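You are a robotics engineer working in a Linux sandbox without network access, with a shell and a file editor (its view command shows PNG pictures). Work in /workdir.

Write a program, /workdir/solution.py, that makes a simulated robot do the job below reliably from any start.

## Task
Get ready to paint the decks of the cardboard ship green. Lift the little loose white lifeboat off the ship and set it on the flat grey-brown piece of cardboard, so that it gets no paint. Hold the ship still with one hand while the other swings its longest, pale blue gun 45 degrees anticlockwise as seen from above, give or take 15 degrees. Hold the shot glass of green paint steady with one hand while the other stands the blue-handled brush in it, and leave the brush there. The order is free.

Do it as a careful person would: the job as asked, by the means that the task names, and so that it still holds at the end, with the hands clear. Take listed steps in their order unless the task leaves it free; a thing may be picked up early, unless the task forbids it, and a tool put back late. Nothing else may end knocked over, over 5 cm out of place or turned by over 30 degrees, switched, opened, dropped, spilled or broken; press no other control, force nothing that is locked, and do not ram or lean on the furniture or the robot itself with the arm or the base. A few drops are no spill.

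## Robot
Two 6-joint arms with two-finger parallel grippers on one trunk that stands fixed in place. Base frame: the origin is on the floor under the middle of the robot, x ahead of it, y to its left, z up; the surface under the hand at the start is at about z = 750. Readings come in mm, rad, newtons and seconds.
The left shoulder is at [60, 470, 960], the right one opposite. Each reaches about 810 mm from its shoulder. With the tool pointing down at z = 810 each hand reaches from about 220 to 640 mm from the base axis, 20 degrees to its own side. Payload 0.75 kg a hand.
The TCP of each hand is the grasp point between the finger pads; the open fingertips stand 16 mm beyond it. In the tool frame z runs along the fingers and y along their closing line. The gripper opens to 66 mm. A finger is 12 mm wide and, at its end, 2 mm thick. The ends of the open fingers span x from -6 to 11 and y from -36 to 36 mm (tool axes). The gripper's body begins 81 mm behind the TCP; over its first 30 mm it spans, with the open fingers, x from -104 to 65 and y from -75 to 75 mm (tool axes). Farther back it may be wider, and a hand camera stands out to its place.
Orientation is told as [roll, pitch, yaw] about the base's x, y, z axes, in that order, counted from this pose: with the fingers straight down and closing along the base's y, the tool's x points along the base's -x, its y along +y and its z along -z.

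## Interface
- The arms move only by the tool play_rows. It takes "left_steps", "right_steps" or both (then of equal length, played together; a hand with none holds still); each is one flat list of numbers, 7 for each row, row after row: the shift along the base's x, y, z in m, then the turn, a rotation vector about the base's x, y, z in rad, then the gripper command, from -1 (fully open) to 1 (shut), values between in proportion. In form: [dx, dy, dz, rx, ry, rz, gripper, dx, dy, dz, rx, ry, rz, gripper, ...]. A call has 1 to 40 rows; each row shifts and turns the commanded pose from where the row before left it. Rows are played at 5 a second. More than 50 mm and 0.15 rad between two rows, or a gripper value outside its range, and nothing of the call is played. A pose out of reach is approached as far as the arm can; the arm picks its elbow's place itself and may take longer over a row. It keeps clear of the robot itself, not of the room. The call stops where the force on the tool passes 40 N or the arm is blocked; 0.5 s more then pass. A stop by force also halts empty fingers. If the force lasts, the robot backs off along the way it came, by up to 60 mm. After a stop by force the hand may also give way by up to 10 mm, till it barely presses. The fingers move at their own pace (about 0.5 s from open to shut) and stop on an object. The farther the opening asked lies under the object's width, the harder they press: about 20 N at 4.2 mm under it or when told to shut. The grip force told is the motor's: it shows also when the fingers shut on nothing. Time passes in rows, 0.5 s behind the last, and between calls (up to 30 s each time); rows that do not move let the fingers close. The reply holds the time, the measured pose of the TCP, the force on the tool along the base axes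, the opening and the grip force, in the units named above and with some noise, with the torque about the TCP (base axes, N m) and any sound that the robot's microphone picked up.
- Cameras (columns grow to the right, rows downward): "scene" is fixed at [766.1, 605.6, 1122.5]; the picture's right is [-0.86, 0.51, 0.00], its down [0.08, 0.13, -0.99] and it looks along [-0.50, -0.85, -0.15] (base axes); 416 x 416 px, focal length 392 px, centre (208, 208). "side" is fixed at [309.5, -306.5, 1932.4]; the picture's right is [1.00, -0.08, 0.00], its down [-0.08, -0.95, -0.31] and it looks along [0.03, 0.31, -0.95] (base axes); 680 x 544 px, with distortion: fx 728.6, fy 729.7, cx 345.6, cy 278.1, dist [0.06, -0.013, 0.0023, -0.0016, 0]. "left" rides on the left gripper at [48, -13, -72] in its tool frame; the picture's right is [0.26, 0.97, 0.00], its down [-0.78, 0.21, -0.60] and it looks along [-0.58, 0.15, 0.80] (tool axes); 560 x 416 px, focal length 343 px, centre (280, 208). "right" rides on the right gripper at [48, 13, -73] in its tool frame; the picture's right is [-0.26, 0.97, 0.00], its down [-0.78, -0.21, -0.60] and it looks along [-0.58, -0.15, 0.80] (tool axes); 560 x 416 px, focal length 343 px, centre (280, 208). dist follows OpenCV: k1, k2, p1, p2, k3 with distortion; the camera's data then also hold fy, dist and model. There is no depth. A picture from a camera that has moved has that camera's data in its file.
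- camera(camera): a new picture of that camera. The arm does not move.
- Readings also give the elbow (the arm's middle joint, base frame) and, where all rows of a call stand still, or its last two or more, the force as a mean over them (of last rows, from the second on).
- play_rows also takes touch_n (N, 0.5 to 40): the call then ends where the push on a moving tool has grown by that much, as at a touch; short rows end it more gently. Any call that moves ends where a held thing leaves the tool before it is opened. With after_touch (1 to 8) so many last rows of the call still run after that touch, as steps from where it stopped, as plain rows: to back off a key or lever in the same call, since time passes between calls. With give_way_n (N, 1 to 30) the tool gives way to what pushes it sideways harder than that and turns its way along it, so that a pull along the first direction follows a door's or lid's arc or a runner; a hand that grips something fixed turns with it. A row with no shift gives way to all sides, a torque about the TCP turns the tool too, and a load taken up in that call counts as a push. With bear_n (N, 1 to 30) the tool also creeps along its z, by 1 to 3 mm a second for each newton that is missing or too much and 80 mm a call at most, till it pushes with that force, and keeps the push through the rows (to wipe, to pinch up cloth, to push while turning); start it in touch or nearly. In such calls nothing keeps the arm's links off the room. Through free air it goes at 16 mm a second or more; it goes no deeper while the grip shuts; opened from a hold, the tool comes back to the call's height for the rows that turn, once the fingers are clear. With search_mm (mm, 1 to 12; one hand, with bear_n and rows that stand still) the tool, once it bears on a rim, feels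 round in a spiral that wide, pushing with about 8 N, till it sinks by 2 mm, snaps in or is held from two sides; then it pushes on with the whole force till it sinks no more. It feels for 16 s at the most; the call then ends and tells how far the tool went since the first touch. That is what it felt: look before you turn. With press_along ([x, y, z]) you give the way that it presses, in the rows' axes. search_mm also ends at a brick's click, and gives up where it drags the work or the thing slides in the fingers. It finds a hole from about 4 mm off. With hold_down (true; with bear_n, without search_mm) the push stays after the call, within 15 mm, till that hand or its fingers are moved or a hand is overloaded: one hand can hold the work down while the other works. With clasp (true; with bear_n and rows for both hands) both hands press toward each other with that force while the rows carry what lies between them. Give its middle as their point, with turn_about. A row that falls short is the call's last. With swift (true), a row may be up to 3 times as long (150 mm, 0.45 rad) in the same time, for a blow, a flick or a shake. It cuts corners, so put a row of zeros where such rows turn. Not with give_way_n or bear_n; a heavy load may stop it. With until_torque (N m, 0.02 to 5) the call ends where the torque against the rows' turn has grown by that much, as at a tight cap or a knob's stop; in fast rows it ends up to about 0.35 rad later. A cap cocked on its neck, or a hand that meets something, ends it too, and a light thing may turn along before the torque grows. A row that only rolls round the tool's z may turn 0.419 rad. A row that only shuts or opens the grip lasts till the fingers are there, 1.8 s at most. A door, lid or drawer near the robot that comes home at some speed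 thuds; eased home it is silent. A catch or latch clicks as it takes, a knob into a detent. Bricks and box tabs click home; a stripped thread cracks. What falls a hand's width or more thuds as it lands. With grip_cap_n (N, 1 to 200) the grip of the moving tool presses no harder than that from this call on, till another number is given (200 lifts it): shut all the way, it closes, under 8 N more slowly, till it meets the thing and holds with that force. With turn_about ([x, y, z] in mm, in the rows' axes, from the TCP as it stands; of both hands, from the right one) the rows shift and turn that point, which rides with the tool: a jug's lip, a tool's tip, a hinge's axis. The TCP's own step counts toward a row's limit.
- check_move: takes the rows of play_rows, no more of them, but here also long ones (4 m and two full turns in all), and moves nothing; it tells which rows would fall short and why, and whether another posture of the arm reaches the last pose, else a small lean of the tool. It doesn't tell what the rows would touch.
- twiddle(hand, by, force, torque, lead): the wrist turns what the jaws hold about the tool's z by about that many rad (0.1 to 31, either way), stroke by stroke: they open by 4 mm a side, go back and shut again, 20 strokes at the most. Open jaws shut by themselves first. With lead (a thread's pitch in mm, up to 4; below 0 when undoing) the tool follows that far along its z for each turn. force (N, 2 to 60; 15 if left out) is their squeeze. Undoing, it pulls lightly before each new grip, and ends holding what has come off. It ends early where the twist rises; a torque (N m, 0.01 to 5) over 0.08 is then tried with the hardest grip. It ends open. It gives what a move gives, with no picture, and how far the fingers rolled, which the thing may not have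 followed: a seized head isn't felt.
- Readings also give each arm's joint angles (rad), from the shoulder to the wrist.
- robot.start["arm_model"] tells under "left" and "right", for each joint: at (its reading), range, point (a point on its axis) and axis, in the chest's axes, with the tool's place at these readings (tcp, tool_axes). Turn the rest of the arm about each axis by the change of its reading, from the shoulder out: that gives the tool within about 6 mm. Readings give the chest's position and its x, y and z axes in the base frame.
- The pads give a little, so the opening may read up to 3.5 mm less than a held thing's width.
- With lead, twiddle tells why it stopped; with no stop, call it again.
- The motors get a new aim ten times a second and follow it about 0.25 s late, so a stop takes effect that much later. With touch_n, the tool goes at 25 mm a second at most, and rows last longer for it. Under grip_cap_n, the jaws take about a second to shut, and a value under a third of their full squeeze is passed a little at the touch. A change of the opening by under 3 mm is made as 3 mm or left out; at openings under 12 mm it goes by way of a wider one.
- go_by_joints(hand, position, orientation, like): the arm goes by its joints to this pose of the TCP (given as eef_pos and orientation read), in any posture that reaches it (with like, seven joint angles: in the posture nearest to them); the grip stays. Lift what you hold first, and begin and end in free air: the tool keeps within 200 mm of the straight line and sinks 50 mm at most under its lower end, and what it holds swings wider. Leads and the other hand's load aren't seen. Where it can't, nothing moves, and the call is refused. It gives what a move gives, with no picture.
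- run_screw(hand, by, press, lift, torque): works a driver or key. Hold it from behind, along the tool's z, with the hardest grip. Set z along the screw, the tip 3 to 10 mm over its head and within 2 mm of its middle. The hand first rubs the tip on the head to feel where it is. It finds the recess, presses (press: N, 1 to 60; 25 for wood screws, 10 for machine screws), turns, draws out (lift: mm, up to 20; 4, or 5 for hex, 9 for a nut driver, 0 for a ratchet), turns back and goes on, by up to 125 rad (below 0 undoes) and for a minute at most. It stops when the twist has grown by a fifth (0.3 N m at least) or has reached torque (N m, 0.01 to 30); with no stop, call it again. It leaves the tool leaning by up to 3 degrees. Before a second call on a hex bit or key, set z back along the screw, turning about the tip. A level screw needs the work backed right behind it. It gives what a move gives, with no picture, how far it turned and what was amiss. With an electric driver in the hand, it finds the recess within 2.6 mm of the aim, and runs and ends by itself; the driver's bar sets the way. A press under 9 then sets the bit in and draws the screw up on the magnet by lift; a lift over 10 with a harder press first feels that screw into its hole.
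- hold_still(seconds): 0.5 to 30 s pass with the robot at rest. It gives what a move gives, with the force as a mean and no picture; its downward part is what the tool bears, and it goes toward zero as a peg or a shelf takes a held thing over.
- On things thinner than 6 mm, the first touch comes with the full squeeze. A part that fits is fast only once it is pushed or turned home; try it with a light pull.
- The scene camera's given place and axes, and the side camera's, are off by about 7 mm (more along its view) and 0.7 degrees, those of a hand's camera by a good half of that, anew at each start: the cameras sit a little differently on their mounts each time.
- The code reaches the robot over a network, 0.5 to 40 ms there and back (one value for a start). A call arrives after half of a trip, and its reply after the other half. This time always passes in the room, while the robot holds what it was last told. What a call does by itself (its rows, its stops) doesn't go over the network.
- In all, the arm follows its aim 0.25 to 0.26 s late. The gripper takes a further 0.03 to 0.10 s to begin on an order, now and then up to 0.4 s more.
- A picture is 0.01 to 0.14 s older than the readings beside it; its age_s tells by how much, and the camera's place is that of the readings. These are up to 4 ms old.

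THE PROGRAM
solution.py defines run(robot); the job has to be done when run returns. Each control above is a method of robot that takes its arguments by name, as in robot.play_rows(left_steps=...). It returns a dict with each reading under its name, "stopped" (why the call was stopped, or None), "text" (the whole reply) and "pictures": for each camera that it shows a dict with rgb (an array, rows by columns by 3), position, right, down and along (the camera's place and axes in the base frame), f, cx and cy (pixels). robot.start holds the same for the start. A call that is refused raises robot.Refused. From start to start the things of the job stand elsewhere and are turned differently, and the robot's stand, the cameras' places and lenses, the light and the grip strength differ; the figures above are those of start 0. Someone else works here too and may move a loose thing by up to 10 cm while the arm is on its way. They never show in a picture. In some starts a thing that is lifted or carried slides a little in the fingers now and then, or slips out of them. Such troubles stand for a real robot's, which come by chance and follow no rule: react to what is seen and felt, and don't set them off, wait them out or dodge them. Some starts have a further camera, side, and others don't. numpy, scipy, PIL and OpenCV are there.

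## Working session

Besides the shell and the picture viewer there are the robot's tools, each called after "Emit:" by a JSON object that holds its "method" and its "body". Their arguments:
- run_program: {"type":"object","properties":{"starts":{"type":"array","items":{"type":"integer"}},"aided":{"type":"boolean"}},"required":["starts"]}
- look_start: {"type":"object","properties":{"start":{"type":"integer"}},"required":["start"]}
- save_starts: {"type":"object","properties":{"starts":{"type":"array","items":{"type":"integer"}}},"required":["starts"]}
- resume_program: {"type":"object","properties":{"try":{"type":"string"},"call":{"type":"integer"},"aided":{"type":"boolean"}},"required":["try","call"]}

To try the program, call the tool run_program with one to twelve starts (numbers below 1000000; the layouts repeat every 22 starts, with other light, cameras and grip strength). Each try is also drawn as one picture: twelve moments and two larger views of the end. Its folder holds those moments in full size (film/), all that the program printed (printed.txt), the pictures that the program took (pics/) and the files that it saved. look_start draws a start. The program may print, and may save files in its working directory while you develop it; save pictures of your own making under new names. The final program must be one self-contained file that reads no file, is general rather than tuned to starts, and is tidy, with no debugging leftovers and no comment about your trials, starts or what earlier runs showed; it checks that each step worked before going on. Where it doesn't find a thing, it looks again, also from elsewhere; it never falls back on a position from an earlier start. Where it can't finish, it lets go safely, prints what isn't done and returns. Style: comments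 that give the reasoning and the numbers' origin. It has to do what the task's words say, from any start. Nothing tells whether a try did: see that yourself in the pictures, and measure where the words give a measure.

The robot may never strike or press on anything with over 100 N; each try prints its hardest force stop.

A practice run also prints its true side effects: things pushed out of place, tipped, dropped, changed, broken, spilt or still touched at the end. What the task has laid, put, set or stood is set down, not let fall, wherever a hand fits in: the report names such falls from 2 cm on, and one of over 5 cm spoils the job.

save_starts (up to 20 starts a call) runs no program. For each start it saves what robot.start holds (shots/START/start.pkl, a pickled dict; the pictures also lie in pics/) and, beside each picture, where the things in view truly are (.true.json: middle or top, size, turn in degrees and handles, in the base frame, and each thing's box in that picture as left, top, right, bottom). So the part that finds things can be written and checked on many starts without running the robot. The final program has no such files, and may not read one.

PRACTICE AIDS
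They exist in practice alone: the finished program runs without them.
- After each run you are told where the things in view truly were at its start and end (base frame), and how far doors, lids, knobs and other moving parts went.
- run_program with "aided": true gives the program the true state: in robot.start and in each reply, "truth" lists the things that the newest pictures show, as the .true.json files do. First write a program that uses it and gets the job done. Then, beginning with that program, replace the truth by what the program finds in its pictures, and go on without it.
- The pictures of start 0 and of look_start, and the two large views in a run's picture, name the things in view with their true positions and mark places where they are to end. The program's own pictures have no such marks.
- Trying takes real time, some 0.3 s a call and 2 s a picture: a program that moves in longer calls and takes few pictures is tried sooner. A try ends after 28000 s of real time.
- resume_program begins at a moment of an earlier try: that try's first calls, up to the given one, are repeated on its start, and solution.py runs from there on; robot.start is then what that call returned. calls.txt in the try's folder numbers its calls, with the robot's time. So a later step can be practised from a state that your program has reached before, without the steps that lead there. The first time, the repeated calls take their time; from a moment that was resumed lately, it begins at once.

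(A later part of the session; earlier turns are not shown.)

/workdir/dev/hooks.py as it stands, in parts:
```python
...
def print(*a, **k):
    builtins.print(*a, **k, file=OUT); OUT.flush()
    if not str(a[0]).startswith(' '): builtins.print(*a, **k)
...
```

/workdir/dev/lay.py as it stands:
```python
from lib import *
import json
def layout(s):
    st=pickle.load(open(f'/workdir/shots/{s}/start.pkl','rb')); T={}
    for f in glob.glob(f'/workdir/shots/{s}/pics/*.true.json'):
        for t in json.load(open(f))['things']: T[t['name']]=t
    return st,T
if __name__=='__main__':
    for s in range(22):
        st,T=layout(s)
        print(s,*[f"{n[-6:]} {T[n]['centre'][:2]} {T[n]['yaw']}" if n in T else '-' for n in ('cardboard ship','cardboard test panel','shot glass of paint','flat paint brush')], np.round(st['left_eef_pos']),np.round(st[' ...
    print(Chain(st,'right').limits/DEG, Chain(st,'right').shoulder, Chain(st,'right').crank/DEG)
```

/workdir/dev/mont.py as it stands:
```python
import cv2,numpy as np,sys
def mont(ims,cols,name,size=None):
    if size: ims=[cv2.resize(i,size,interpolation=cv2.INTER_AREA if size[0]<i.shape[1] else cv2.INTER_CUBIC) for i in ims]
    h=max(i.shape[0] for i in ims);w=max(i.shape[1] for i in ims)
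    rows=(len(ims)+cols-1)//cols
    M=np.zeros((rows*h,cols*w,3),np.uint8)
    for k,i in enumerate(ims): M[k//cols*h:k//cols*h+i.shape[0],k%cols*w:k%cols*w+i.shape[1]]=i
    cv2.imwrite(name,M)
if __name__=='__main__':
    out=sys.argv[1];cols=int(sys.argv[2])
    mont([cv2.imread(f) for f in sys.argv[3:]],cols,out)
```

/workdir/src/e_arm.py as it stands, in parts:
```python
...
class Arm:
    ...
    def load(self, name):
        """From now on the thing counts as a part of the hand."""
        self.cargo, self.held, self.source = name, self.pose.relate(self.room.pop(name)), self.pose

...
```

```bash
cd /workdir && cat src/e_arm.py src/f_search.py
```

```text
# --------------------------------------------------------------------------------------
# Moving an arm.
# --------------------------------------------------------------------------------------

TRANSIT = 30.0  # clearance on the way: a long move may end 18 mm low before the sag is learnt


def backed(pose, distance):
    """The pose drawn back along the fingers."""
    return pose.shifted(-distance * pose.R[:, 2])


def between(start, end, step):
    """Poses along a straight move, about step mm apart; a rad counts as 250 mm."""
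    distance, angle = start.apart(end)
    count = int(max(distance, 250 * angle) / step) + 1
    return [start.toward(end, (k + 1) / count) for k in range(count)]


class Arm:
    """One arm, moved in true (calibrated) coordinates.

    A joint only follows once its command leads by enough to beat the friction, and sags
    besides. So each command is the wanted angle, plus the lead in the way that the joint is
    going, plus a sag that is learnt from where the joint came to rest before.
    """
    # Half of each joint's dead band, from slow moves there and back. It changes with the
    # posture; these are its low values, as too much lead makes a joint hunt.
    LEAD = np.array([0.10, 1.05, 0.2, 0.05, 0.15, 0.0]) * DEG

    def __init__(self, robot, hand, calibration, room):
        self.robot, self.hand, self.calibration, self.room = robot, hand, calibration, room
        self.chain = calibration.chains[hand]
        self.side = self.chain.signs[0]  # 1 for the right arm, -1 for the left
        self.other = None
        self.grip = -1.0
        self.cargo = None  # the name of what the hand carries
        self.held = self.source = None  # its pose in the tool frame, and the tool's in picking it up
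        self.bias = np.zeros(3)  # where the last picture showed the tool, less where the model has it
        self.sag = np.zeros(6)
        self.read(robot.start)
        self.rebase()

    def read(self, reply):
        # The tool's pose is read more finely than the joints, so they are worked out from it.
        axes = Rotation.from_euler("xyz", reply[self.hand + "_orientation"]).as_matrix() @ TOOL_DOWN
        self.reading = self.chain.solve(Pose(np.array(reply[self.hand + "_eef_pos"]), axes))
        self.gap = reply[self.hand + "_finger_gap"]

    def rebase(self):
        """At the start and after a stop, the command stands where the arm is."""
        self.command = self.chain.pose(self.reading)
        self.going = np.zeros(6)

    @property
    def joints(self):
        return self.reading + self.calibration.offsets(self.hand)

    @property
    def pose(self):
        return self.chain.pose(self.joints).shifted(self.bias)

    def solve(self, pose):
        return self.chain.solve(pose.shifted(-self.bias))

    def posture(self, pose):
        joints = self.solve(pose)
        if self.chain.ease(joints) < -0.1:
            raise Trouble(f"the {self.hand} hand can't reach {np.round(pose.p)}")
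        return joints

    def bearing(self, point):
        """The azimuth in which the arm reaches for a point."""
        return azimuth_of(point - self.chain.shoulder)

    def spheres(self, joints, gap=None):
        tool, points, _ = self.chain.links(joints)
        own = hand_spheres(self.gap if gap is None else gap)
        if self.cargo:
            own = np.r_[own, moved(LOADS[self.cargo], self.held)]
        return np.r_[moved(own, tool), rod(points[3], points[2], 45, 6)] + [*self.bias, 0]

    def clearance(self, joints, gap=None, without=()):
        spheres = self.spheres(joints, gap)
        least = self.room.clearance(spheres, without)
        if "other arm" not in without:
            least = min(least, gap_between(spheres, self.other.spheres(self.other.joints)))
        return least

    def leeway(self, poses, gap=None, without=(), margin=0.0):
        """The least room (mm) at these poses, beyond the margin. A joint that is 0.01 rad from
        the end of its range counts like 1 mm."""
        postures = [self.solve(pose) for pose in poses]
        ease = 100 * min(self.chain.ease(joints) for joints in postures)
        if ease < -10:
            return ease
        return min(ease, min(self.clearance(joints, gap, without) for joints in postures) - margin)

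    def play(self, commands, **options):
        """Plays commanded poses, a row each unless they are too far apart for that."""
        rows = []
        for command in commands:
            distance, angle = self.command.apart(command)
            parts = int(max(distance / 45, angle / 0.14)) + 1  # a row may be 50 mm and 0.15 rad
            rows += parts * [[*(command.p - self.command.p) / 1000 / parts,
                              *turn_vector(command.R @ self.command.R.T) / parts, self.grip]]
            self.command = command
        for k in range(0, len(rows), 40):
            steps = np.ravel(rows[k:k + 40]).tolist()
            try:
                reply = self.robot.play_rows(**{self.hand + "_steps": steps}, **options)
            except self.robot.Refused as refusal:
                self.rebase()
                raise Trouble(f"a move of the {self.hand} arm was refused ({refusal})")
            self.read(reply)
            if reply["stopped"] or any("as far as the arm can" in key for key in reply):
                self.rebase()
                raise Trouble(f"the {self.hand} arm was stopped ({reply['stopped'] or 'out of reach'})")

    def follow(self, postures, learn=1.0):
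        """Goes through true joint angles, resting every few rows to learn the sag anew."""
        for leg in np.array_split(postures, -(-len(postures) // 7)):
            offsets, before, commands = self.calibration.offsets(self.hand), self.joints, []
            for joints in leg:
                # The lead changes sides over the first 0.2 degrees of a move the other way.
                self.going = np.clip(self.going + (joints - before) / (0.1 * DEG), -1, 1)
                before = joints
                commands.append(self.chain.pose(joints - offsets + self.sag + self.going * self.LEAD))
            self.play(commands + commands[-1:])
            self.sag = np.clip(self.sag + learn * (leg[-1] - self.joints), -5 * DEG, 5 * DEG)

    def line(self, pose, step=12, learn=1.0):
        """Straight to a pose, at step mm a row."""
        self.follow([self.posture(pose) for pose in between(self.pose, pose, step)], learn)

    def approach(self, pose, start=None):
        """Along the line from start to a pose in ever shorter legs, each making good what the
        last one missed. The joints keep their way, and so their friction: this lands within 1 mm."""
        start = start or self.pose
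        for left in (0.6, 0.3, 0.12, 0.0):
            self.line(pose.toward(start, left), step=4, learn=0.7)
        if self.miss(pose) > 1.5:
            self.line(pose, learn=0.7)

    def relax(self):
        """Takes the lead off, under which the joints would creep on while the hand is to stay."""
        self.going = np.zeros(6)
        self.follow([self.joints], learn=0)

    def miss(self, pose):
        return np.linalg.norm(self.pose.to_base(TIP) - pose.to_base(TIP))

    def swing(self, start, end):
        """Postures of a move in which all joints turn evenly, the tool at most 28 mm a row."""
        distance, _ = self.chain.pose(start).apart(self.chain.pose(end))
        count = int(max(distance, 250 * np.abs(end - start).max()) / 28) + 1
        return list(np.linspace(start, end, count + 1)[1:])

    def travel(self, pose):
        """To a pose by the joints, which can't lead through a straight wrist. The shoulder is
        raised at either end as far as it takes to pass over everything."""
        start, end = self.joints, self.posture(pose)
        margin = min(TRANSIT, self.clearance(start) - 3, self.clearance(end) - 3)

        def routes():
            for lifts in sorted(itertools.product((0, 0.1, 0.2, 0.35, 0.55), repeat=2), key=sum):
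                a, b = start - [0, lifts[0], 0, 0, 0, 0], end - [0, lifts[1], 0, 0, 0, 0]
                yield [self.swing(*ends) for ends in ((start, a), (a, b), (b, end)) if np.any(np.subtract(*ends))]

        def leeway(route):
            return min(min(self.clearance(joints) - margin, 100 * self.chain.ease(joints) + 10)
                       for leg in route for joints in leg) if route else 0

        for leg in best_of(routes(), leeway, f"for the {self.hand} arm to get to {np.round(pose.p)}"):
            self.follow(leg)

    def park(self):
        """High up at its own side, clear of the table and of the other arm's work."""
        self.travel(Pose(np.array([300, -480 * self.side, 1090]), aim(0, 0)))

    def set_gap(self, gap, **options):
        """Moves the fingers and waits for them: they start up to 0.5 s late and take 0.5 s,
        or 1 s when their force is capped."""
        grip = float(np.clip(1 - 2 * gap / FULL_GAP, -1, 1))
        if grip != self.grip:
            self.grip = grip
            self.play([self.command] * (8 if options else 4), **options)

    def load(self, name):
        """From now on the thing counts as a part of the hand."""
        self.cargo, self.held, self.source = name, self.pose.relate(self.room.pop(name)), self.pose

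    def unload(self):
        """Set down or lost, the thing is to be sought where the hand had it last."""
        if self.cargo:
            self.room[self.cargo], self.cargo = self.pose.carry(self.held), None

    def picture(self):
        """A view from where the arm has come to rest."""
        self.read(self.robot.hold_still(seconds=0.5))
        picture = self.robot.camera(camera=self.hand)["pictures"][self.hand]
        return View(self.hand, picture, self.reading, self.gap)


# --------------------------------------------------------------------------------------
# Looking for the things.
# --------------------------------------------------------------------------------------

# Where the right hand looks from at first, mirrored for the left: place, then azimuth, tilt
# and roll in degrees. All are well over the mast, and each joint turns between them.
SURVEY = [((290, -230, 1030), 70, -12, 0), ((330, -190, 1010), 50, 5, -40), ((400, -260, 1020), 100, 12, 10),
          ((330, -50, 1015), 5, 10, 20), ((260, -90, 1040), 60, -15, 50), ((350, -340, 1050), 20, -8, -20)]
# The part of the table in front of both arms: its middle and half its size.
FIELD, FIELD_REACH = (430, -60), (290, 340)
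MOVED = (120, 120)  # someone may move a thing by 10 cm
# The point of each thing to look at, and from how far all that is needed of it is in the picture.
SIGHTS = {"ship": ((-70, 0, 70), 170), "tower": ((-70, 0, 70), 170), "gun": (barrel(45), 150),
          "lifeboat": ((0, 0, 0), 140), "panel": ((0, 0, 0), 170), "brush": ((60, 0, 0), 190),
          "glass": ((0, 0, 25), 150)}


class Eyes:
    """Keeps the room up to date. Each finder takes views, a centre and a reach, and gives the
    thing's pose or None. The least fits lie about midway between those of the thing in a poor
    view and those of the best other spot on the table."""

    def __init__(self, arms, calibration, room):
        self.arms, self.calibration, self.room = arms, calibration, room
        self.last = None  # the newest view
        self.finders = {"ship": self.ship, "tower": self.tower, "gun": self.gun, "lifeboat": self.lifeboat,
                        "panel": self.panel, "brush": self.brush, "glass": self.glass}

    def on_table(self, place):
        return np.array([place[0], place[1], self.calibration.table])

    def ship(self, views, centre, reach):
        near, near_fit = None, 0
        if "ship" in self.room:
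            # Seen end on, it fits nearly as well a few mm ahead or astern; the toll keeps it in place.
            near, near_fit = SHIP_EDGES.fit(views, self.room["ship"], (6, 6, 0), 3 * DEG, 2, toll=0.02)
        if near_fit < 0.55:
            pose, rough = SHIP_COLOURS.spot(views, self.on_table(centre), np.add(reach, 150),
                                            np.arange(0, 360, 4) * DEG, 4)
            pose, fit = SHIP_EDGES.fit(views, pose, (12, 12, 0), 5 * DEG, 3)
            if rough > 0.6 and fit > max(0.42, near_fit + 0.15):
                return pose
        return near if near_fit > 0.3 else None

    def tower(self, views, centre, reach):
        """From close astern it hides the rest of the ship. Its pose is the ship's, shifted to fit."""
        pose, fit = TOWER_EDGES.fit(views, self.room["ship"], (0, 6, 0), 0, 1)
        return pose if fit > 0.6 else self.note("ship", views)

    def gun(self, views, centre, reach):
        # From ahead, few of the ship's edges show; a barrel that fits then vouches for its old place.
        ship = self.ship(views, centre, reach) or self.room.get("ship")
        if ship:
            pose, _ = BARREL.fit(views, Pose(ship.to_base(GUN_PIVOT), ship.R), (0, 0, 0), 100 * DEG, 2)
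            pose, fit = BARREL.fit(views, pose, (0, 3, 0), 0, 1)
            if fit > 0.3:
                self.room["ship"] = ship
                return pose

    def boat_places(self, views, centre, reach):
        """Where the lifeboat may lie, with the views that are near enough: on the aft deck, on
        the panel, or fallen on the table."""
        def near(point):
            return [view for view in views if view.sees(point) and np.linalg.norm(view.camera.p - point) < 300]

        deck = standing(-152, 0, DECK, 0)
        if near(self.room["ship"].carry(deck).p) and self.note("ship", views):
            deck = self.room["ship"].carry(deck)
            yield near(deck.p), deck, (36, 20, 0)
        if "panel" in self.room:
            yield near(self.room["panel"].p), self.room["panel"].shifted(PANEL * UP), (66, 40, 0)
        spot, _ = BOAT_COLOURS.spot(views, self.on_table(centre), reach, np.arange(0, 180, 10) * DEG, 2)
        yield near(spot.p), spot, (6, 6, 0)

    def lifeboat(self, views, centre, reach):
        for near, middle, extent in self.boat_places(views, centre, reach):
            pose, rough = BOAT_HULLS[0].fit(near, middle, extent, np.pi, 2)
            pose, fit = max((BOAT_EDGES.fit(near, pose.carry(standing(0, 0, 0, end)), (5, 4, 0), 12 * DEG, 1)
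                             for end in (0, np.pi)), key=lambda found: found[1])
            if (rough + fit) / 2 > 0.53 and np.mean(
                    [sample(view.shade("white"), view.pixels(pose.to_base(BOAT_WHITE))) > 0.5 for view in near]) > 0.5:
                return pose

    def panel(self, views, centre, reach):
        pose, fit = PANEL_COLOURS.spot(views, self.on_table(centre), reach, np.arange(0, 180, 5) * DEG, 3)
        if "panel" in self.room:
            # A view of only a part fits many places; the old one stands unless it fits clearly worse.
            old = self.room["panel"]
            near, near_fit = PANEL_COLOURS.spot(views, old.p, (5, 5), [heading(old)], 3)
            if near_fit > fit - 0.05:
                pose, fit = near, near_fit
        return pose if fit > 0.22 else None

    def brush(self, views, centre, reach):
        last = self.room.get("brush")
        if last and last.p[2] > self.calibration.table + 20:  # once lifted, it may be in the glass
            glass = standing(*self.room["glass"].p, heading(last) + np.pi)
            pose, fit = LEANING_HANDLE.fit(views, glass, (6, 6, 0), np.pi, 2, toll=0.001)
            if fit > 0.5:
                return pose.carry(LEANING)
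        pose, _ = BRUSH_COLOURS.spot(views, self.on_table(centre), reach, np.arange(0, 360, 2) * DEG, 2)
        pose, fit = BRUSH_RODS.fit(views, pose.shifted(BRUSH_AXIS * UP), (6, 4, 0), 2 * DEG, 1)
        # Unless the bristles are seen, the handle alone may be taken the wrong way round.
        if fit > 0.35 and BRISTLES.fit(views, pose)[1] > 0.3:
            return pose

    def glass(self, views, centre, reach):
        pose, rough = GLASS_COLOURS.spot(views, self.on_table(centre), reach, [0], 2)
        pose, fit = GLASS_EDGES.fit(views, pose, (8, 8, 0), 0, 1)
        return pose if rough > 0.3 and fit > 0.4 else None

    def brush_turn(self, arm):
        """The angle by which the brush has turned between the right hand's pads. That hand's camera
        sits 13 mm beside their middle plane, so the handle's line in its picture tells it, to 3 degrees."""
        view, mount = self.look(arm), self.calibration.mount(arm.hand)
        rows = np.arange(3, 115)  # these show the handle behind the fingertips
        count, blots, sizes, _ = cv2.connectedComponentsWithStats((view.shade("blue")[rows] > 0.5).astype(np.uint8))
        handle = blots == 1 + sizes[1:, cv2.CC_STAT_AREA].argmax() if count > 1 else blots > 0
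        if handle.any(1).mean() < 0.9:
            raise Trouble("the brush's handle is not seen between the fingers")
        rows, handle = rows[handle.any(1)], handle[handle.any(1)]
        # The edge away from the camera tells the most. The colour's border there shifts with the
        # light; the straight line of steepest change near it does not.
        nudges = np.array(list(itertools.product(np.arange(-6, 6.1, 0.2), repeat=2)))
        lines = np.polyval(np.polyfit(rows, handle.argmax(1), 1), rows) + np.linspace(*nudges.T, len(rows), axis=1)
        slope = np.linalg.norm(cv2.Sobel(blur(view.rgb.astype(np.float32), 0.7), -1, 1, 0), axis=2)
        edge = lines[sample(slope, np.dstack(np.broadcast_arrays(lines, rows))).sum(1).argmax()]
        rays = np.c_[(np.c_[edge, rows][[0, -1]] - view.centre) / view.focal, [1, 1]] @ mount.R.T
        back, front = arm.held.to_own(mount.p - rays * mount.p[1] / rays[:, 1:2])
        return azimuth_of(front - back) + 4.8 * DEG  # the handle's taper takes that much off

    def brush_shift(self, arm):
        """How far the brush lies off its place in the hand, as the other hand's camera sees it."""
        view, brush = self.look(arm.other), arm.pose.carry(arm.held)
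        along, ferrule = brush.R[:, 0], brush.to_base(FERRULE)
        across = unit(np.cross(view.camera.p - ferrule, along))
        frame = Pose(ferrule, np.c_[along, across, np.cross(along, across)])
        found, fit = HANDLE_END.fit([view], frame, (18, 12, 0), 15 * DEG, 1.5, toll=0.005)
        if fit < 0.27:
            raise Trouble("the brush is not seen to enter the glass")
        return (found.p - ferrule) @ arm.pose.R

    def tour(self, arm, round_):
        """Brings the hand to each of the survey's viewpoints; each round has other ones."""
        for (x, y, z), azimuth, tilt, roll in SURVEY:
            place = np.array([x, arm.side * (y + 10) - 10, z + 15 * round_])
            arm.travel(Pose(place, aim(arm.side * (azimuth - 12 * round_) * DEG, tilt * DEG, arm.side * roll * DEG)))
            yield

    def survey(self):
        """Calibrates both arms and finds what stands on the table."""
        views, names = [], ("ship", "gun", "panel", "brush", "glass")
        for round_ in range(3):
            for arm in self.arms:
                arm.other.park()
                views += [arm.picture() for _ in self.tour(arm, round_)]
            self.arms[-1].park()
            self.calibration.start(views)
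            self.room["table"] = standing(0, 0, self.calibration.table, 0)
            # A good calibration leaves the fingertips about 1 mm in doubt.
            sound = all(self.calibration.uncertainty(arm.hand, arm.joints) < 3 for arm in self.arms)
            if sound and all([self.note(name, views, FIELD, FIELD_REACH) for name in names]):
                return
        if not sound or "ship" not in self.room:
            raise Trouble("the cameras don't show the table and the ship well enough")

    def note(self, name, views, centre=None, reach=MOVED):
        """Seeks a thing in these views, near its last place unless told otherwise."""
        pose = self.finders[name](views, self.room[name].p if centre is None else centre, reach)
        if pose:
            self.room[name] = pose
        return pose

    def look(self, arm):
        view = self.last = arm.picture()
        self.calibration.add(view)
        arm.bias = self.calibration.tool_in(view).p - arm.chain.pose(arm.joints).p
        return view

    def look_at(self, arm, point, distance=150, aside=0.0):
        """A view of a point this far ahead of the fingers, in the free part of the picture."""
        ahead = np.array([-0.35, 0, 1]) * distance
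        options = (pose_with(ahead, point, aim(arm.bearing(point) + arm.side * (aside + more) * DEG, tilt * DEG))
                   for more in (0, 20, -20, 40) for tilt in (20, 35, 5, 45))
        arm.travel(best_of(options, lambda pose: arm.leeway([pose], margin=TRANSIT), "to look from"))
        return self.look(arm)

    def search(self, name, arm):
        """Looks round a thing's last place from several sides, and then over the whole field."""
        views = []
        if name in self.room:
            point, distance = SIGHTS[name]
            for farther, aside in ((1, 15), (1.4, -15), (1.2, 50)):
                views.append(self.look_at(arm, self.room[name].to_base(point), farther * distance, aside))
                if self.note(name, views[-1:]) or len(views) > 1 and self.note(name, views, reach=(250, 250)):
                    return self.room[name]
        views += [self.look(arm) for _ in self.tour(arm, 0)]
        if not self.note(name, views, FIELD, FIELD_REACH):
            raise Trouble(f"the {name} is not to be seen")
        return self.room[name]
```

```bash
cd /workdir && cat src/g_job.py
```

```text
# --------------------------------------------------------------------------------------
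# The job.
# --------------------------------------------------------------------------------------

STANDOFF = 35.0  # the last look is from this far: near, but the fingers are still clear
GENTLE, FIRM = 10.0, 200.0  # grip forces (N): for cardboard and glass, and no limit
# What the fingers read when they hold each thing; their pads give up to 3.5 mm.
WIDTHS = {"lifeboat": (8, 20), "ship": (16, 28), "brush": (3, 10), "glass": (35, 45)}


def low_grasp(point, axes, height):
    """The pose whose fingertips are centred over a point, their low corners this far above it."""
    pose = pose_with(TIP, point, axes)
    corners = pose.to_base(FINGER_OUTLINE[1:3])
    return pose.shifted((point[2] + height - corners[:, 2].min()) * UP)


def straight_in(pose):
    """A way in along the fingers: where the hand takes its last look, and where it ends."""
    return backed(pose, STANDOFF), pose


def stands(brush):
    """Whether the brush was found, and with its bristles down."""
    return brush is not None and brush.R[2, 0] < -0.5


class Job:
    def __init__(self, robot):
        calibration = Calibration({hand: Chain(robot.start, hand) for hand in ("right", "left")})
        self.room = Room(table=standing(0, 0, TABLE, 0), stand=standing(0, 0, TABLE, 0))
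        self.arms = self.right, self.left = [Arm(robot, hand, calibration, self.room)
                                             for hand in calibration.chains]
        self.right.other, self.left.other = self.left, self.right
        self.eyes = Eyes(self.arms, calibration, self.room)
        self.gun_goal = None

    def close_in(self, arm, name, plan, gap):
        """Brings the fingers round a thing, on the way in that plan gives for where it is. The
        thing may have been moved meanwhile, so the hand looks again from close by."""
        for _ in range(5):
            lookout, pose = plan()
            arm.set_gap(FULL_GAP)
            arm.travel(backed(lookout, STANDOFF))
            arm.line(lookout, step=6)
            seen = self.eyes.note(name, [self.eyes.look(arm)])
            if seen:
                start, end = plan()
                distance, angle = end.apart(pose)
                if distance < 8 and angle < 8 * DEG:
                    arm.set_gap(gap)
                    arm.approach(end, start)
                    return
            arm.line(backed(lookout, STANDOFF))
            if not seen:
                self.eyes.search(name, arm)
        raise Trouble(f"the {name} is never where it was seen before")

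    def room_for(self, arm, way, gap, without=()):
        """The leeway of close_in on this way in."""
        lookout, pose = way
        return min(arm.leeway([pose, pose.toward(lookout, 0.5)], gap, without),
                   arm.leeway([lookout], FULL_GAP, without, 5),
                   arm.leeway([backed(lookout, STANDOFF)], FULL_GAP, without, 15))

    def shut_on(self, arm, name, force):
        arm.relax()
        arm.set_gap(0, grip_cap_n=force)
        self.check_hold(arm, name)

    def check_hold(self, arm, name):
        if not WIDTHS[name][0] < arm.gap < WIDTHS[name][1]:
            raise Trouble(f"the {arm.hand} fingers are {arm.gap:.0f} mm apart, so they don't hold the {name}")

    def release(self, arm, gap):
        arm.set_gap(gap)
        arm.unload()
        arm.line(backed(arm.pose, 2 * STANDOFF), step=6)

    # ---- The lifeboat ----

    BOAT_GAP = 28.0  # 6 mm to spare on each side, and narrow enough to fit beside the ship's rail

    def boat_grasp(self):
        """Across the boat, the fingers leaning toward the bow so that the hand clears the mast."""
        arm, boat = self.right, self.room["lifeboat"]
        along = heading(boat)
        along += np.pi * (np.cos(along - arm.bearing(boat.p) - 30 * DEG) < 0)
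        ways = (straight_in(low_grasp(boat.p + shift * level(along), aim(along + flip, tilt * DEG), 2))
                for flip in (0, np.pi) for shift in (0, -6, 6, -12, 12) for tilt in (25, 35, 15, 45, 0))
        return best_of(ways, lambda way: self.room_for(arm, way, self.BOAT_GAP), "to grasp the lifeboat")

    def boat_place(self):
        """The hand's pose with the boat on the panel, as near its middle as there is room for."""
        arm, panel = self.right, self.room["panel"]
        swing = arm.bearing(panel.p) - arm.bearing(arm.source.p)
        spots = sorted(itertools.product((0, 20, -20, 35, -35), (0, 12, -12)), key=np.linalg.norm)
        poses = (pose_with(arm.held.p, panel.to_base([x, y, PANEL + 1]), about_z(swing + more * DEG) @ arm.source.R)
                 for x, y in spots for more in (0, -15, 15, -30, 30, -45, 45))

        def leeway(pose):
            return arm.leeway([pose, pose.shifted(20 * UP), backed(pose, 2 * STANDOFF)], self.BOAT_GAP, ["table"], 12)

        return best_of(poses, leeway, "to set the lifeboat down")

    def carry_low(self, arm, end):
        """Sideways off the ship, then down and on close over the table, round what is in the way."""
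        start = arm.pose
        onward, margin = azimuth_of(end.p - start.p), min(12, arm.clearance(arm.joints) - 1)

        def routes():
            for rise, distance, veer in itertools.product((0, 60), (0, 90, 130, 180), (0, 30, -30, 60, -60, 90)):
                out = start.shifted(distance * level(onward + veer * DEG))
                yield [start, out, out.shifted((end.p[2] + rise - out.p[2]) * UP), end.shifted(rise * UP), end]

        def leeway(route):
            return arm.leeway([pose for a, b in zip(route, route[1:]) for pose in between(a, b, 20)], margin=margin)

        route = best_of(routes(), leeway, "to carry the lifeboat")
        for a, b in zip(route, route[1:]):
            if max(a.apart(b)) > 0.01:
                arm.line(b, step=14)

    def lift_boat(self):
        """Clear of what it lies on; first astern, if it lies under the small guns."""
        arm, astern = self.right, -self.room["ship"].R[:, 0]
        grasp = arm.pose
        aside = best_of((shift * astern for shift in range(0, 41, 10)),
                        lambda shift: arm.leeway([grasp.shifted(shift + 17 * UP)], margin=6), "to lift the lifeboat")
        if aside.any():
            arm.line(grasp.shifted(aside + 4 * UP), step=4)
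        arm.line(grasp.shifted(aside + 17 * UP), step=4)

    def boat_is_on_panel(self):
        boat = self.eyes.search("lifeboat", self.right)
        if boat.p[2] > self.room["table"].p[2] + DECK / 2 or not self.eyes.note("panel", [self.eyes.last]):
            return False
        ends = self.room["panel"].to_own(boat.to_base([(-22, 0, 0), (22, 0, 0)]))
        return (np.abs(ends[:, :2]) < [67, 37]).all()  # 8 mm inside the panel's edges

    def move_lifeboat(self):
        arm = self.right
        if "panel" not in self.room:
            self.eyes.search("panel", arm)
        if self.boat_is_on_panel():
            return
        self.close_in(arm, "lifeboat", self.boat_grasp, self.BOAT_GAP)
        self.shut_on(arm, "lifeboat", GENTLE)
        arm.load("lifeboat")
        self.lift_boat()
        place = self.boat_place()
        self.carry_low(arm, place.shifted(20 * UP))
        self.check_hold(arm, "lifeboat")
        arm.approach(place)
        self.release(arm, self.BOAT_GAP)
        arm.set_gap(FULL_GAP)
        if not self.boat_is_on_panel():
            raise Trouble("the lifeboat is not seen to lie within the cardboard's edges")

    # ---- The gun ----

    TOWER_GAP = 44.0  # the tower is 22 mm wide
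    BARREL_GAPS = 26.0, 13.0  # to go round the barrel, and to push it without squeezing it

    def gun_angle(self):
        return wrap(heading(self.room["gun"]) - heading(self.room["ship"]))

    def tower_grasp(self):
        """From astern round the tower, between the bridge (105 mm up) and the platform (147)."""
        tower = self.room["tower"]
        ways = (straight_in(pose_with(np.array([2, 0, 5]), tower.to_base([-11, 1.5, 125]),
                                      aim(heading(tower) - skew * DEG, tilt * DEG)))
                for skew in (0, 4, 8) for tilt in (65, 60, 70))
        return best_of(ways, lambda way: self.room_for(self.right, way, self.TOWER_GAP), "to hold the ship")

    def straddle(self, angle, axes):
        """The pose with the barrel, were it turned on by an angle, 10 mm deep between the fingers
        and 20 mm from its muzzle. Of the axes only the roll changes, to keep the fingers along it."""
        gun = self.room["gun"].carry(standing(0, 0, 0, angle))
        across = unit(np.cross(gun.R @ (barrel(1) - barrel(0)), axes[:, 2]))
        across *= np.sign(across @ axes[:, 1])
        return pose_with(TIP - [0, 0, 10], gun.to_base(barrel(55)), np.c_[np.cross(across, axes[:, 2]), across, axes[:, 2]])

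    def push_barrel(self):
        arm, (wide, narrow) = self.left, self.BARREL_GAPS
        angle = self.gun_goal - self.gun_angle()
        facing = heading(self.room["gun"]) + angle / 2 + np.pi

        def leeway(axes):
            return min(self.room_for(arm, straight_in(self.straddle(share * angle, axes)), wide, ["gun"])
                       for share in (0, 0.5, 1))

        axes = best_of((aim(facing + more * DEG, tilt * DEG) for more in (0, 10, 20, 30, 40) for tilt in (35, 45, 52)),
                       leeway, "to swing the gun")
        self.close_in(arm, "gun", lambda: straight_in(self.straddle(0, axes)), wide)
        arm.set_gap(narrow)
        angle = self.gun_goal - self.gun_angle()
        arc = np.linspace(0, angle + np.sign(angle) * 3 * DEG, 14)[1:]  # 3 degrees go into the fingers' play
        try:
            arm.follow([arm.posture(self.straddle(part, axes)) for part in arc], learn=0.7)
        finally:
            self.room["gun"] = self.room["gun"].carry(standing(0, 0, 0, angle))
        self.release(arm, wide)
        arm.set_gap(FULL_GAP)

    def swing_gun(self):
        if self.gun_goal is None:
            if "gun" not in self.room:
                self.eyes.search("gun", self.left)
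            self.gun_goal = self.gun_angle() + 45 * DEG
        self.room["tower"] = self.eyes.search("ship", self.right)
        self.close_in(self.right, "tower", self.tower_grasp, self.TOWER_GAP)
        self.shut_on(self.right, "ship", GENTLE)
        for _ in range(3):
            self.push_barrel()
            self.eyes.search("gun", self.left)
            if abs(self.gun_goal - self.gun_angle()) < 7 * DEG:  # half of what is allowed
                self.release(self.right, self.TOWER_GAP)
                return
        raise Trouble(f"the gun is still {abs(self.gun_goal - self.gun_angle()) / DEG:.0f} degrees off")

    # ---- The brush ----

    BRUSH_GAP = 30.0

    def brush_grasp(self):
        """Like a pen, near its balance point: the fingers lean toward the bristles."""
        brush = self.room["brush"]
        ways = (straight_in(low_grasp(brush.to_base([along, 0, -BRUSH_AXIS]), aim(heading(brush), tilt * DEG), 0.8))
                for along in (10, -10, 30, -35, 45) for tilt in (25, 32, 18, 10))
        return best_of(ways, lambda way: self.room_for(self.right, way, self.BRUSH_GAP, ["brush"]), "to grasp the brush")

    def glass_grasp(self, azimuth, tilt):
        """From the side, so that the mouth stays free. The last look is a steeper one: from the
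        rim's own height there is no telling how far away the glass is."""
        middle = self.room["glass"].to_base([0, 0, 34])
        return (pose_with(np.array([-5, 0, 55]), middle, aim(azimuth, 32 * DEG)),
                pose_with(np.array([3, 0, 4]), middle, aim(azimuth, tilt)))

    def dip_poses(self, spin, toward):
        """The right hand's poses with the brush over the glass, upright in it, and leaning."""
        upright = np.c_[-UP, np.cross(level(spin), -UP), level(spin)]
        held, poses = self.right.held, []
        for back, height, lean in ((0, 72, 0), (0, 30, 0), (6, 10, 26 * DEG)):
            axes = turn(lean * np.cross(UP, level(toward))) @ upright @ held.R.T
            tip = self.room["glass"].p - back * level(toward) + height * UP
            poses.append(pose_with(held.to_base(BRUSH_TIP), tip, axes))
        return poses

    def dip_plan(self):
        """Directions for both hands that leave them the most room."""
        right, left, glass = self.right, self.left, self.room["glass"]
        apart = ["glass", "table", "other arm"]
        holds = []
        for more, tilt in itertools.product(range(-60, 61, 15), (64, 56)):
            direction = left.bearing(glass.p) + more * DEG, tilt * DEG
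            lookout, pose = self.glass_grasp(*direction)
            spare = left.leeway([pose, pose.toward(lookout, 0.5), lookout, backed(pose, 2 * STANDOFF)], FULL_GAP, apart)
            if spare > 0:
                holds.append((spare, direction, left.spheres(left.solve(pose), FULL_GAP)))
        best, most = None, 0
        for spin, side in itertools.product(np.arange(0, 360, 10) * DEG, (0, np.pi)):
            poses = self.dip_poses(spin, spin + side)
            spare = right.leeway(poses + [backed(poses[-1], 2 * STANDOFF)], 44, apart)
            if spare > most:
                spheres = np.concatenate([right.spheres(right.solve(pose), 44) for pose in poses])
                spheres = spheres[np.linalg.norm(spheres[:, :3] - glass.p, axis=1) > 100]
                for hold_spare, direction, hold in holds:
                    least = min(spare, hold_spare, gap_between(spheres, hold))
                    if least > most:
                        best, most = ((spin, spin + side), direction), least
        if best is None:
            raise Trouble("there is no room to stand the brush in the glass")
        return best

    def pick_up_brush(self):
        arm = self.right
        self.close_in(arm, "brush", self.brush_grasp, self.BRUSH_GAP)
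        self.shut_on(arm, "brush", FIRM)
        arm.load("brush")
        # The pads have drawn it into their middle plane. It is round, so its z may be their closing line.
        along = unit(arm.held.R[:, 0] * [1, 0, 1])
        arm.held = Pose(arm.held.p * [1, 0, 1], np.c_[along, np.cross([0, 1, 0], along), [0, 1, 0]])
        arm.line(arm.source.shifted(60 * UP), step=6)
        self.check_hold(arm, "brush")

    def hold_glass(self, direction):
        arm = self.left
        self.close_in(arm, "glass", lambda: self.glass_grasp(*direction), FULL_GAP)
        self.shut_on(arm, "glass", GENTLE)
        # The fingers have drawn the glass midway between them.
        glass, across = self.room["glass"], arm.pose.R[:, 1] * [1, 1, 0]
        self.room["glass"] = glass.shifted(across * (across @ (arm.pose.p - glass.p)))

    def insert_brush(self, dip):
        """Leans the brush in the glass. It may have slid on the way: the hand's own camera shows
        a turn, and the other hand's shows how deep it is."""
        arm = self.right
        arm.travel(self.dip_poses(*dip)[0].shifted(30 * UP))
        self.check_hold(arm, "brush")
        angle = self.eyes.brush_turn(arm)
        if abs(angle) > 5 * DEG:  # less may be an error of measurement, and still hits the mouth
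            pads = arm.held.to_own(TIP) * [1, 0, 0]
            arm.held = arm.held.carry(pose_with(pads, pads, about_z(angle)))
        over, inside, _ = self.dip_poses(*dip)
        arm.line(over, step=6)
        arm.approach(inside, over)
        arm.held = arm.held.shifted(self.eyes.brush_shift(arm))
        arm.approach(self.dip_poses(*dip)[-1])

    def stand_brush(self):
        right, left = self.right, self.left
        left.park()
        if "glass" not in self.room:
            self.eyes.search("glass", right)
        if stands(self.eyes.search("brush", right)):
            return
        self.pick_up_brush()
        dip, direction = self.dip_plan()
        self.hold_glass(direction)
        self.insert_brush(dip)
        for gap in (14, 20, 27, 35):  # by steps, so that it sinks against the rim without a knock
            right.set_gap(gap)
        self.release(right, 44)
        right.set_gap(FULL_GAP)
        self.release(left, FULL_GAP)
        if not stands(self.eyes.note("brush", [self.eyes.look(arm) for arm in self.arms])):
            raise Trouble("the brush is not seen to stand in the glass")

    # ---- All of it ----

    def let_go(self, arm):
        """After trouble: lays back what the hand still carries, opens it and withdraws it."""
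        if arm.cargo and arm.gap > WIDTHS[arm.cargo][0]:
            arm.line(arm.pose.shifted(60 * UP))
            arm.travel(arm.source.shifted(40 * UP))
            arm.approach(arm.source)
        arm.unload()
        if arm.grip > -1 or arm.clearance(arm.joints) < 10:
            self.release(arm, min(arm.gap + 20, FULL_GAP))
        arm.set_gap(FULL_GAP)

    def attempt(self, step, times):
        """Whether the step worked at one of so many tries."""
        for _ in range(times):
            try:
                step()
                return True
            except Trouble as trouble:
                print("Trouble:", trouble)
                for arm in self.arms:
                    try:
                        self.let_go(arm)
                    except Trouble as more:
                        print("Trouble in letting go:", more)
        return False

    def work(self):
        """Returns what is not done. The brush comes last, as it stands high and is easily knocked."""
        steps = {"the lifeboat is not on the cardboard": self.move_lifeboat,
                 "the gun is not swung by 45 degrees": self.swing_gun,
                 "the brush does not stand in the glass": self.stand_brush}
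        if self.attempt(self.eyes.survey, 2):
            ship = self.room["ship"]
            self.room["lifeboat"] = Pose(ship.to_base([-152, 0, DECK]), ship.R)
            steps = {what: step for what, step in steps.items() if not self.attempt(step, 4)}
        for arm in self.arms:
            self.attempt(arm.park, 2)
        return list(steps)


def run(robot):
    undone = Job(robot).work()
    print("Not done: " + "; ".join(undone) + "." if undone else "All three steps are done and checked.")
```

```bash
cd /workdir && ls shots | tr '\n' ' ' && cat dev/lib.py | head -60 && cat dev/sm.py && cat dev/fake.py && python - <<'E'
import json,glob,numpy as np
for s in (0,5):
    d=json.load(open(sorted(glob.glob(f'shots/{s}/pics/*scene*.true.json'))[0]))
    print(json.dumps(d)[:1800])
E
```

```text
0 1 10 11 12 13 14 15 16 17 18 19 2 20 21 22 23 24 25 26 27 28 29 3 30 31 32 33 34 35 36 37 38 39 4 5 6 7 8 9 import os; os.environ['OMP_NUM_THREADS']='1'
import glob,pickle,sys
sys.path.insert(0,'/workdir/dev')
from mont import mont
import __main__
for f in sorted(glob.glob('/workdir/src/*.py')):
    exec(compile(open(f).read(),f,'exec'),globals())
np.set_printoptions(precision=2,suppress=True,linewidth=200)
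def loadcal(run,redo=False):
    d=f'/workdir/runs/{run}'
    D=pickle.load(open(d+'/log.pkl','rb'))
    cal=Calibration({h:Chain(D['start'],h) for h in ('right','left')})
    V=[]
    for e in D['log']:
        v=View(e['hand'],e['pic'],e['joints'],e['gap']); v.tag=e['tag']; v.truth=e.get('truth'); V.append(v)
    if os.path.exists(d+'/cal.pkl') and not redo:
        c=pickle.load(open(d+'/cal.pkl','rb'))
        cal.errors,cal.table,cal.wood=c['errors'],c['table'],c['wood']; cal.mounts={h:Pose(*m) for h,m in c['mounts'].items()}
        for v,s in zip(V,c['slack']): v.slack=s; v.wood=cal.wood[v.hand]; v.mask_fingers(cal.mount(v.hand)); cal.place(v)
    else:
        cal.start([v for v in V if v.tag=='s'])
        for v in V:
            if v.tag!='s': cal.add(v)
        for v in V: cal.place(v)
        pickle.dump(dict(wood=cal.wood,errors=cal.errors,table=cal.table,mounts={h:tuple(m) for h,m in cal.mounts.items()},slack=[v.slack for v in V]),open(d+'/cal.pkl','wb'))
    return cal,V,D
def bgr(v): return v.rgb[:,:,::-1].copy()
RUNS=['007_start3','007_start4']+[f'011_start{s}' for s in (0,1,2,5,6,7,8,9,10,11)]
R14=[f'014_start{s}' for s in (0,1,2,4,7,10)]+[f'015_start{s}' for s in (3,5,6,8,9,11,12,13,14,15,16,17)]
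R16=[f'016_start{s}' for s in (9,13,17,18,19,20,21,22,23,24,25,26)]
R17=[f'017_start{s}' for s in range(27,39)]
R18=[f'018_start{s}' for s in range(39,51)]
import pickle,sys,glob,re,numpy as np
for d in sorted(glob.glob(f'/workdir/runs/{sys.argv[1]}_start*'),key=lambda s:int(s.split('start')[1])):
    try: D=pickle.load(open(d+'/log.pkl','rb'))
    except Exception: print(d,'no log'); continue
    T=D['trace']; txt=open(d+'/dev.txt').read().split('\n'); out=[]
    for l in txt:
        m=re.match(r' (\d+):(\w+) (.*) d\[ *(\S+) +(\S+) *\] (\S+)',l)
        if m and np.hypot(float(m[4]),float(m[5]))>9: out.append(f'{m[1]}:{m[2]} moved {float(m[4]):.0f},{float(m[5]):.0f}')
        if 'NONE' in l or 'None' in l or l.startswith(('Trouble','Not','Trace')): out.append(l.strip()[:110])
        if ':brush_' in l: out.append(l.split(':brush_')[1])
        m=re.match(r' approach (\w+) \[(.*?)\]',l)
        if m and np.linalg.norm([float(a) for a in m[2].split()])>2: out.append('miss '+m[1][0]+' '+' '.join(m[2].split()))
        if 'hold lifeboat' in l: out.append(l.split()[-1])
    def series(n,f): return [f(t['truth'][n]) for t in T if n in t['truth']] or [0]
    gl=max(series('shot glass of paint',lambda b:b['foot_top_z'][0]))-750; sh=max(series('cardboard ship',lambda b:b['foot_top_z'][0]))-750
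    bt=max(series('lifeboat',lambda b:b['tilt']))
    held=[t['truth']['flat paint brush']['foot_top_z'][0]-750 for t in T if t['hand']=='right' and t['gap']<9 and 'flat paint brush' in t['truth']]
    snd=[str(s[1])[:30] for t in T for s in t['sound'] if s[1]]
    print(d.split('start')[1],f'n{len(D["log"])} lift g{gl:.0f} s{sh:.0f} tilt{bt} tip{held[-1:]}',*out,*snd,sep=' | ')
from lay import *
import traceback,time
class Fake:
    Refused=KeyError
    def __init__(s,st):
        s.start=st; s.P={}; s.gap={}; s.hold={'left':0,'right':0}; s.t=0; s.calls=0
        for h in ('left','right'):
            s.P[h]=Pose(np.array(st[h+'_eef_pos'],float),Rotation.from_euler('xyz',st[h+'_orientation']).as_matrix()@TOOL_DOWN); s.gap[h]=66
    def reply(s):
        r={'stopped':None}
        for h,P in s.P.items():
            r[h+'_eef_pos']=P.p; r[h+'_orientation']=Rotation.from_matrix(P.R@TOOL_DOWN).as_euler('xyz'); r[h+'_finger_gap']=s.gap[h]
        return r
    def play_rows(s,**k):
        s.calls+=1
        for h in s.P:
            if h+'_steps' in k:
                for r in np.reshape(k[h+'_steps'],(-1,7)):
                    s.P[h]=Pose(s.P[h].p+r[:3]*1000,turn(r[3:6])@s.P[h].R); s.gap[h]=max(s.hold[h],33*(1-r[6])); s.t+=.2
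        s.t+=.5
        return s.reply()
    def hold_still(s,seconds): return s.reply()
Arm.LEAD=np.zeros(6)
def setup(s,rng=None):
    st,T=layout(s); rb=Fake(st); job=Job(rb); room=job.room
    def P(n,z,dy=0): c=T[n]['centre']; return standing(c[0],c[1],750+z,T[n]['yaw']*DEG+dy)
    true=dict(ship=P('cardboard ship',0,np.pi),panel=P('cardboard test panel',0),glass=P('shot glass of paint',0),brush=P('flat paint brush',3.6))
    sh=true['ship']; true['gun']=Pose(sh.to_base(GUN_PIVOT),sh.R); true['tower']=sh
    true['lifeboat']=Pose(sh.to_base([-152,-1,50]),about_z(6*DEG)@sh.R)
    if rng: true['lifeboat']=Pose(sh.to_base([rng.uniform(-180,-125),rng.uniform(-12,12),50]),about_z(rng.uniform(-20,20)*DEG)@sh.R)
    E=job.eyes
    for n in list(E.finders): E.finders[n]=(lambda n: lambda *a: true[n])(n)
    Arm.picture=lambda self: None
    E.look=lambda arm: None
    for a in job.arms:
        a.other.park(); list(E.tour(a,0))
    job.left.park(); room['lifeboat']=true['lifeboat']
    E.brush_turn=lambda *a: 0; E.brush_shift=lambda *a: np.zeros(3)
    for n in ('ship','gun','panel','glass','brush'): room[n]=true[n]
    W={'lifeboat':14,'ship':20,'glass':41,'brush':6}
    so=job.shut_on
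    def shut(arm,name,*a): rb.hold[arm.hand]=W[name]; so(arm,name,*a); rb.hold[arm.hand]=0; rb.keep=name; rb.hold[arm.hand]=W[name]
    job.shut_on=shut
    sg=Arm.set_gap
    def setg(arm):
        def f(gap,**o):
            if gap>0 and arm.cargo=="lifeboat": true['lifeboat']=standing(*arm.pose.p[:2],752,0)
            if gap>0 and arm.cargo=='brush': true['brush']=arm.pose.carry(arm.held)
            if gap>0: rb.hold[arm.hand]=0
            if gap==13: rb.sw=True
            if gap==26 and getattr(rb,'sw',0): true['gun']=Pose(true['gun'].p,about_z(45*DEG)@true['gun'].R); rb.sw=False
            sg(arm,gap,**o)
        return f
    for a in job.arms: a.set_gap=setg(a)
    return job,rb,true
NOTES=[]
_b=best_of
def best_of(options,leeway,what):
    n=[0]; 
    def l(o): n[0]+=1; return leeway(o)
    r=_b(options,l,what); s=leeway(r)
    if n[0]>1 and (s<0 or 'get to' not in what and 'look' not in what): NOTES.append(f"{what[:22]}#{n[0]}:{s:.0f}")
    return r
import lib; lib.best_of=best_of
if __name__=='__main__':
    steps=sys.argv[1].split(',')
    for s in (map(int,sys.argv[2].split(',')) if len(sys.argv)>2 and sys.argv[2]!='all' else range(22)):
        NOTES.clear(); t=time.time()
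        try:
            job,rb,true=setup(s,np.random.default_rng(s) if len(sys.argv)>3 else None)
            for n in steps: getattr(job,n)()
            for a in job.arms: a.park()
        except Trouble as e: NOTES.append('FAIL '+str(e)+' @'+' '.join(f.name for f in traceback.extract_tb(e.__traceback__)[1:-2]))
        print(s,'%.0fs %d calls cpu%.1f'%(rb.t,rb.calls,time.time()-t),*dict.fromkeys(NOTES),sep=' | ')
{"time_s": 0.0, "things": [{"name": "lifeboat", "centre": [570.0, -118.0, 806.0], "size": [46.0, 16.0, 10.0], "yaw": -90.0, "tilt": 1, "foot_top_z": [800.0, 811.0], "box": [98, 310, 111, 322]}, {"name": "cardboard test panel", "centre": [235.0, 43.0, 751.0], "size": [150.0, 90.0, 2.0], "yaw": -88.0, "tilt": 0, "foot_top_z": [750.0, 752.0], "box": [253, 315, 338, 356]}, {"name": "cardboard ship", "centre": [585.0, 34.0, 843.0], "size": [422.0, 140.0, 186.0], "yaw": -96.0, "tilt": 0, "foot_top_z": [750.0, 936.0], "box": [71, 273, 185, 416]}, {"name": "gun turret", "centre": [593.0, 121.0, 849.0], "handles": [[596.0, 152.0, 854.0]], "moves": "turns", "axis": [0.0, 0.0, 1.0], "pivot": [592.0, 106.0, 842.0], "now": 0.0, "shut_open": [0.0, 70.0], "box": [129, 345, 152, 369]}, {"name": "shot glass of paint", "centre": [416.0, 53.0, 775.0], "size": [43.0, 42.0, 50.0], "yaw": -105.0, "tilt": 0, "foot_top_z": [750.0, 800.0], "box": [208, 330, 233, 366]}, {"name": "flat paint brush", "centre": [459.0, -113.0, 754.0], "size": [253.0, 11.0, 8.0], "yaw": 83.0, "tilt": 0, "foot_top_z": [749.0, 758.0], "box": [144, 307, 183, 358]}, {"name": "dryer switch", "centre": [565.0, -716.0, 800.0], "handles": [[565.0, -716.0, 801.0]], "moves": "slides", "axis": [1.0, 0.0, 0.07], "now": -0.0, "shut_open": [0.0, 22.0]}, {"name": "red flag", "centre": [584.0, 12.0, 938.0], "size": [14.0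, 3.0, 43.0], "yaw": -96.0, "tilt": 0, "foot_top_z": [916.0, 959.0]}, {"name": "red paint pot cap", "centre": [560.0, -515.0, 798.0], "size": [43.0, 43.0, 11.0], "yaw": -90.0, "tilt": 0, "foot_top_z": [792.0, 803.0], "box": [60, 264, 77, 272]}, {"name": "round paint brush", "centre": [465.0, -496.0, 753.0], "size": [188.0, 6.0, 6.0], "yaw": 88.0, "tilt": 0, "foot_top_z": [750.0, 756.0], "box": [97, 270, 111, 286]}, 
{"time_s": 0.0, "things": [{"name": "lifeboat", "centre": [520.0, -118.0, 806.0], "size": [46.0, 16.0, 10.0], "yaw": -90.0, "tilt": 1, "foot_top_z": [800.0, 811.0], "box": [359, 280, 386, 295]}, {"name": "cardboard test panel", "centre": [270.0, -147.0, 751.0], "size": [150.0, 90.0, 2.0], "yaw": -169.0, "tilt": 0, "foot_top_z": [750.0, 752.0], "box": [246, 348, 330, 402]}, {"name": "cardboard ship", "centre": [535.0, 34.0, 843.0], "size": [422.0, 140.0, 186.0], "yaw": -96.0, "tilt": 0, "foot_top_z": [750.0, 936.0], "box": [235, 187, 391, 322]}, {"name": "gun turret", "centre": [543.0, 121.0, 849.0], "handles": [[546.0, 152.0, 854.0]], "moves": "turns", "axis": [0.0, 0.0, 1.0], "pivot": [542.0, 106.0, 842.0], "now": 0.0, "shut_open": [0.0, 70.0], "box": [255, 208, 284, 229]}, {"name": "shot glass of paint", "centre": [336.0, 113.0, 775.0], "size": [43.0, 42.0, 50.0], "yaw": -11.0, "tilt": 0, "foot_top_z": [750.0, 800.0], "box": [178, 269, 203, 304]}, {"name": "flat paint brush", "centre": [409.0, -113.0, 754.0], "size": [253.0, 11.0, 8.0], "yaw": 83.0, "tilt": 0, "foot_top_z": [749.0, 758.0], "box": [267, 304, 367, 368]}, {"name": "red flag", "centre": [534.0, 12.0, 938.0], "size": [14.0, 3.0, 43.0], "yaw": -96.0, "tilt": 0, "foot_top_z": [916.0, 959.0], "box": [316, 177, 323, 191]}, {"name": "sponge", "centre": [455.0, -325.0, 766.0], "corners": [[504.0, -303.0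, 753.0], [416.0, -288.0, 753.0], [406.0, -347.0, 767.0], [494.0, -362.0, 779.0]], "top_z": 782.0}]}
```

```bash
cd /workdir && python - <<'E'
import json,glob,numpy as np,collections
A=collections.defaultdict(list)
for s in range(40):
    T={}
    for f in glob.glob(f'shots/{s}/pics/*.true.json'):
        for t in json.load(open(f))['things']: T[t['name']]=t
    sh=T['cardboard ship']; a=np.radians(sh['yaw']+180); R=np.array([[np.cos(a),np.sin(a)],[-np.sin(a),np.cos(a)]])
    for n,t in T.items():
        c=t.get('centre') or t.get('top') or t.get('middle')
        if c is None: print(t); continue
        A[n].append([*R@(np.array(c[:2])-sh['centre'][:2]),*(t.get('size') or [0,0,0]),(t.get('foot_top_z') or [0,t.get('top_z',0)])[1]-750,(t.get('yaw',0)-sh['yaw'])%360])
        if 'corners' in t and n=='sponge':
            A['sponge corners'].append(np.sort((np.array(t['corners'])[:,:2]-sh['centre'][:2])@R.T,0)[[0,-1]].T.ravel())
np.set_printoptions(precision=0,suppress=True,linewidth=200)
for n,v in A.items(): v=np.array(v); print(n,len(v),v.min(0),v.max(0))
E
ls runs | tail -10; ls runs/019_start7 runs/019_start7/film
```

```text
lifeboat 40 [-153.   -1.   46.   16.   10.   61.    6.] [-153.   -1.   46.   16.   10.   61.    6.]
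cardboard test panel 40 [-244.  220.  150.   90.    2.    2.    5.] [ 32. 354. 150.  90.   2.   2. 319.]
cardboard ship 40 [  0.   0. 422. 140. 186. 186.   0.] [  0.   0. 422. 140. 186. 186.   0.]
gun turret 40 [  87.    1.    0.    0.    0. -750.   96.] [  87.    1.    0.    0.    0. -750.   96.]
shot glass of paint 40 [-32. 142.  43.  42.  50.  50.  16.] [151. 254.  43.  42.  50.  50. 351.]
flat paint brush 40 [-277.  104.  253.   11.    8.    8.    1.] [-62. 238. 253.  11.   8.   8. 198.]
dryer switch 8 [-748.  -59.    0.    0.    0. -750.   96.] [-748.  -59.    0.    0.    0. -750.   96.]
red flag 39 [-22.  -1.  14.   3.  43. 209.   0.] [-22.  -1.  14.   3.  43. 209.   0.]
red paint pot cap 9 [-549.  -33.   43.   43.   11.   53.    6.] [-549.  -33.   43.   43.   11.   53.    6.]
round paint brush 9 [-540.   64.  188.    6.    6.    6.  184.] [-540.   64.  188.    6.    6.    6.  184.]
hair dryer 8 [-703.  -75.  173.  190.   70.   79.    6.] [-703.  -75.  173.  190.   70.   79.    6.]
red paint pot 7 [-549.  -33.   44.   44.   50.   50.    6.] [-549.  -33.   44.   44.   50.   50.    6.]
sponge 17 [-365.   42.    0.    0.    0.   32.   96.] [-365.   42.    0.    0.    0.   32.   96.]
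sponge corners 17 [-398. -333.   -4.   88.] [-398. -333.   -4.   88.]
empty shot glass 5 [-461.   -3.   43.   42.   50.   50.    6.] [-461.   -3.   43.   42.   50.   50.    6.]
grey paint pot cap 3 [-522. -140.   43.   43.   11.   53.    6.] [-522. -140.   43.   43.   11.   53.    6.]
hot glue gun 1 [-951.  -82.  140.  133.   31.   31.    6.] [-951.  -82.  140.  133.   31.   31.    6.]
grey paint pot 2 [-522. -140.   44.   44.   50.   50.    6.] [-522. -140.   44.   44.   50.   50.    6.]
018_start49
018_start50
019_start0
019_start1
019_start2
019_start3
019_start4
019_start5
019_start6
019_start7
runs/019_start7:
cal.pkl
calls.txt
dev.txt
film
film.png
log.pkl
pics
printed.txt
solution.py

runs/019_start7/film:
00_0s.png
01_18s.png
02_43s.png
03_61s.png
04_81s.png
05_107s.png
06_137s.png
07_164s.png
08_193s.png
09_227s.png
10_287s.png
11_327s.png
```

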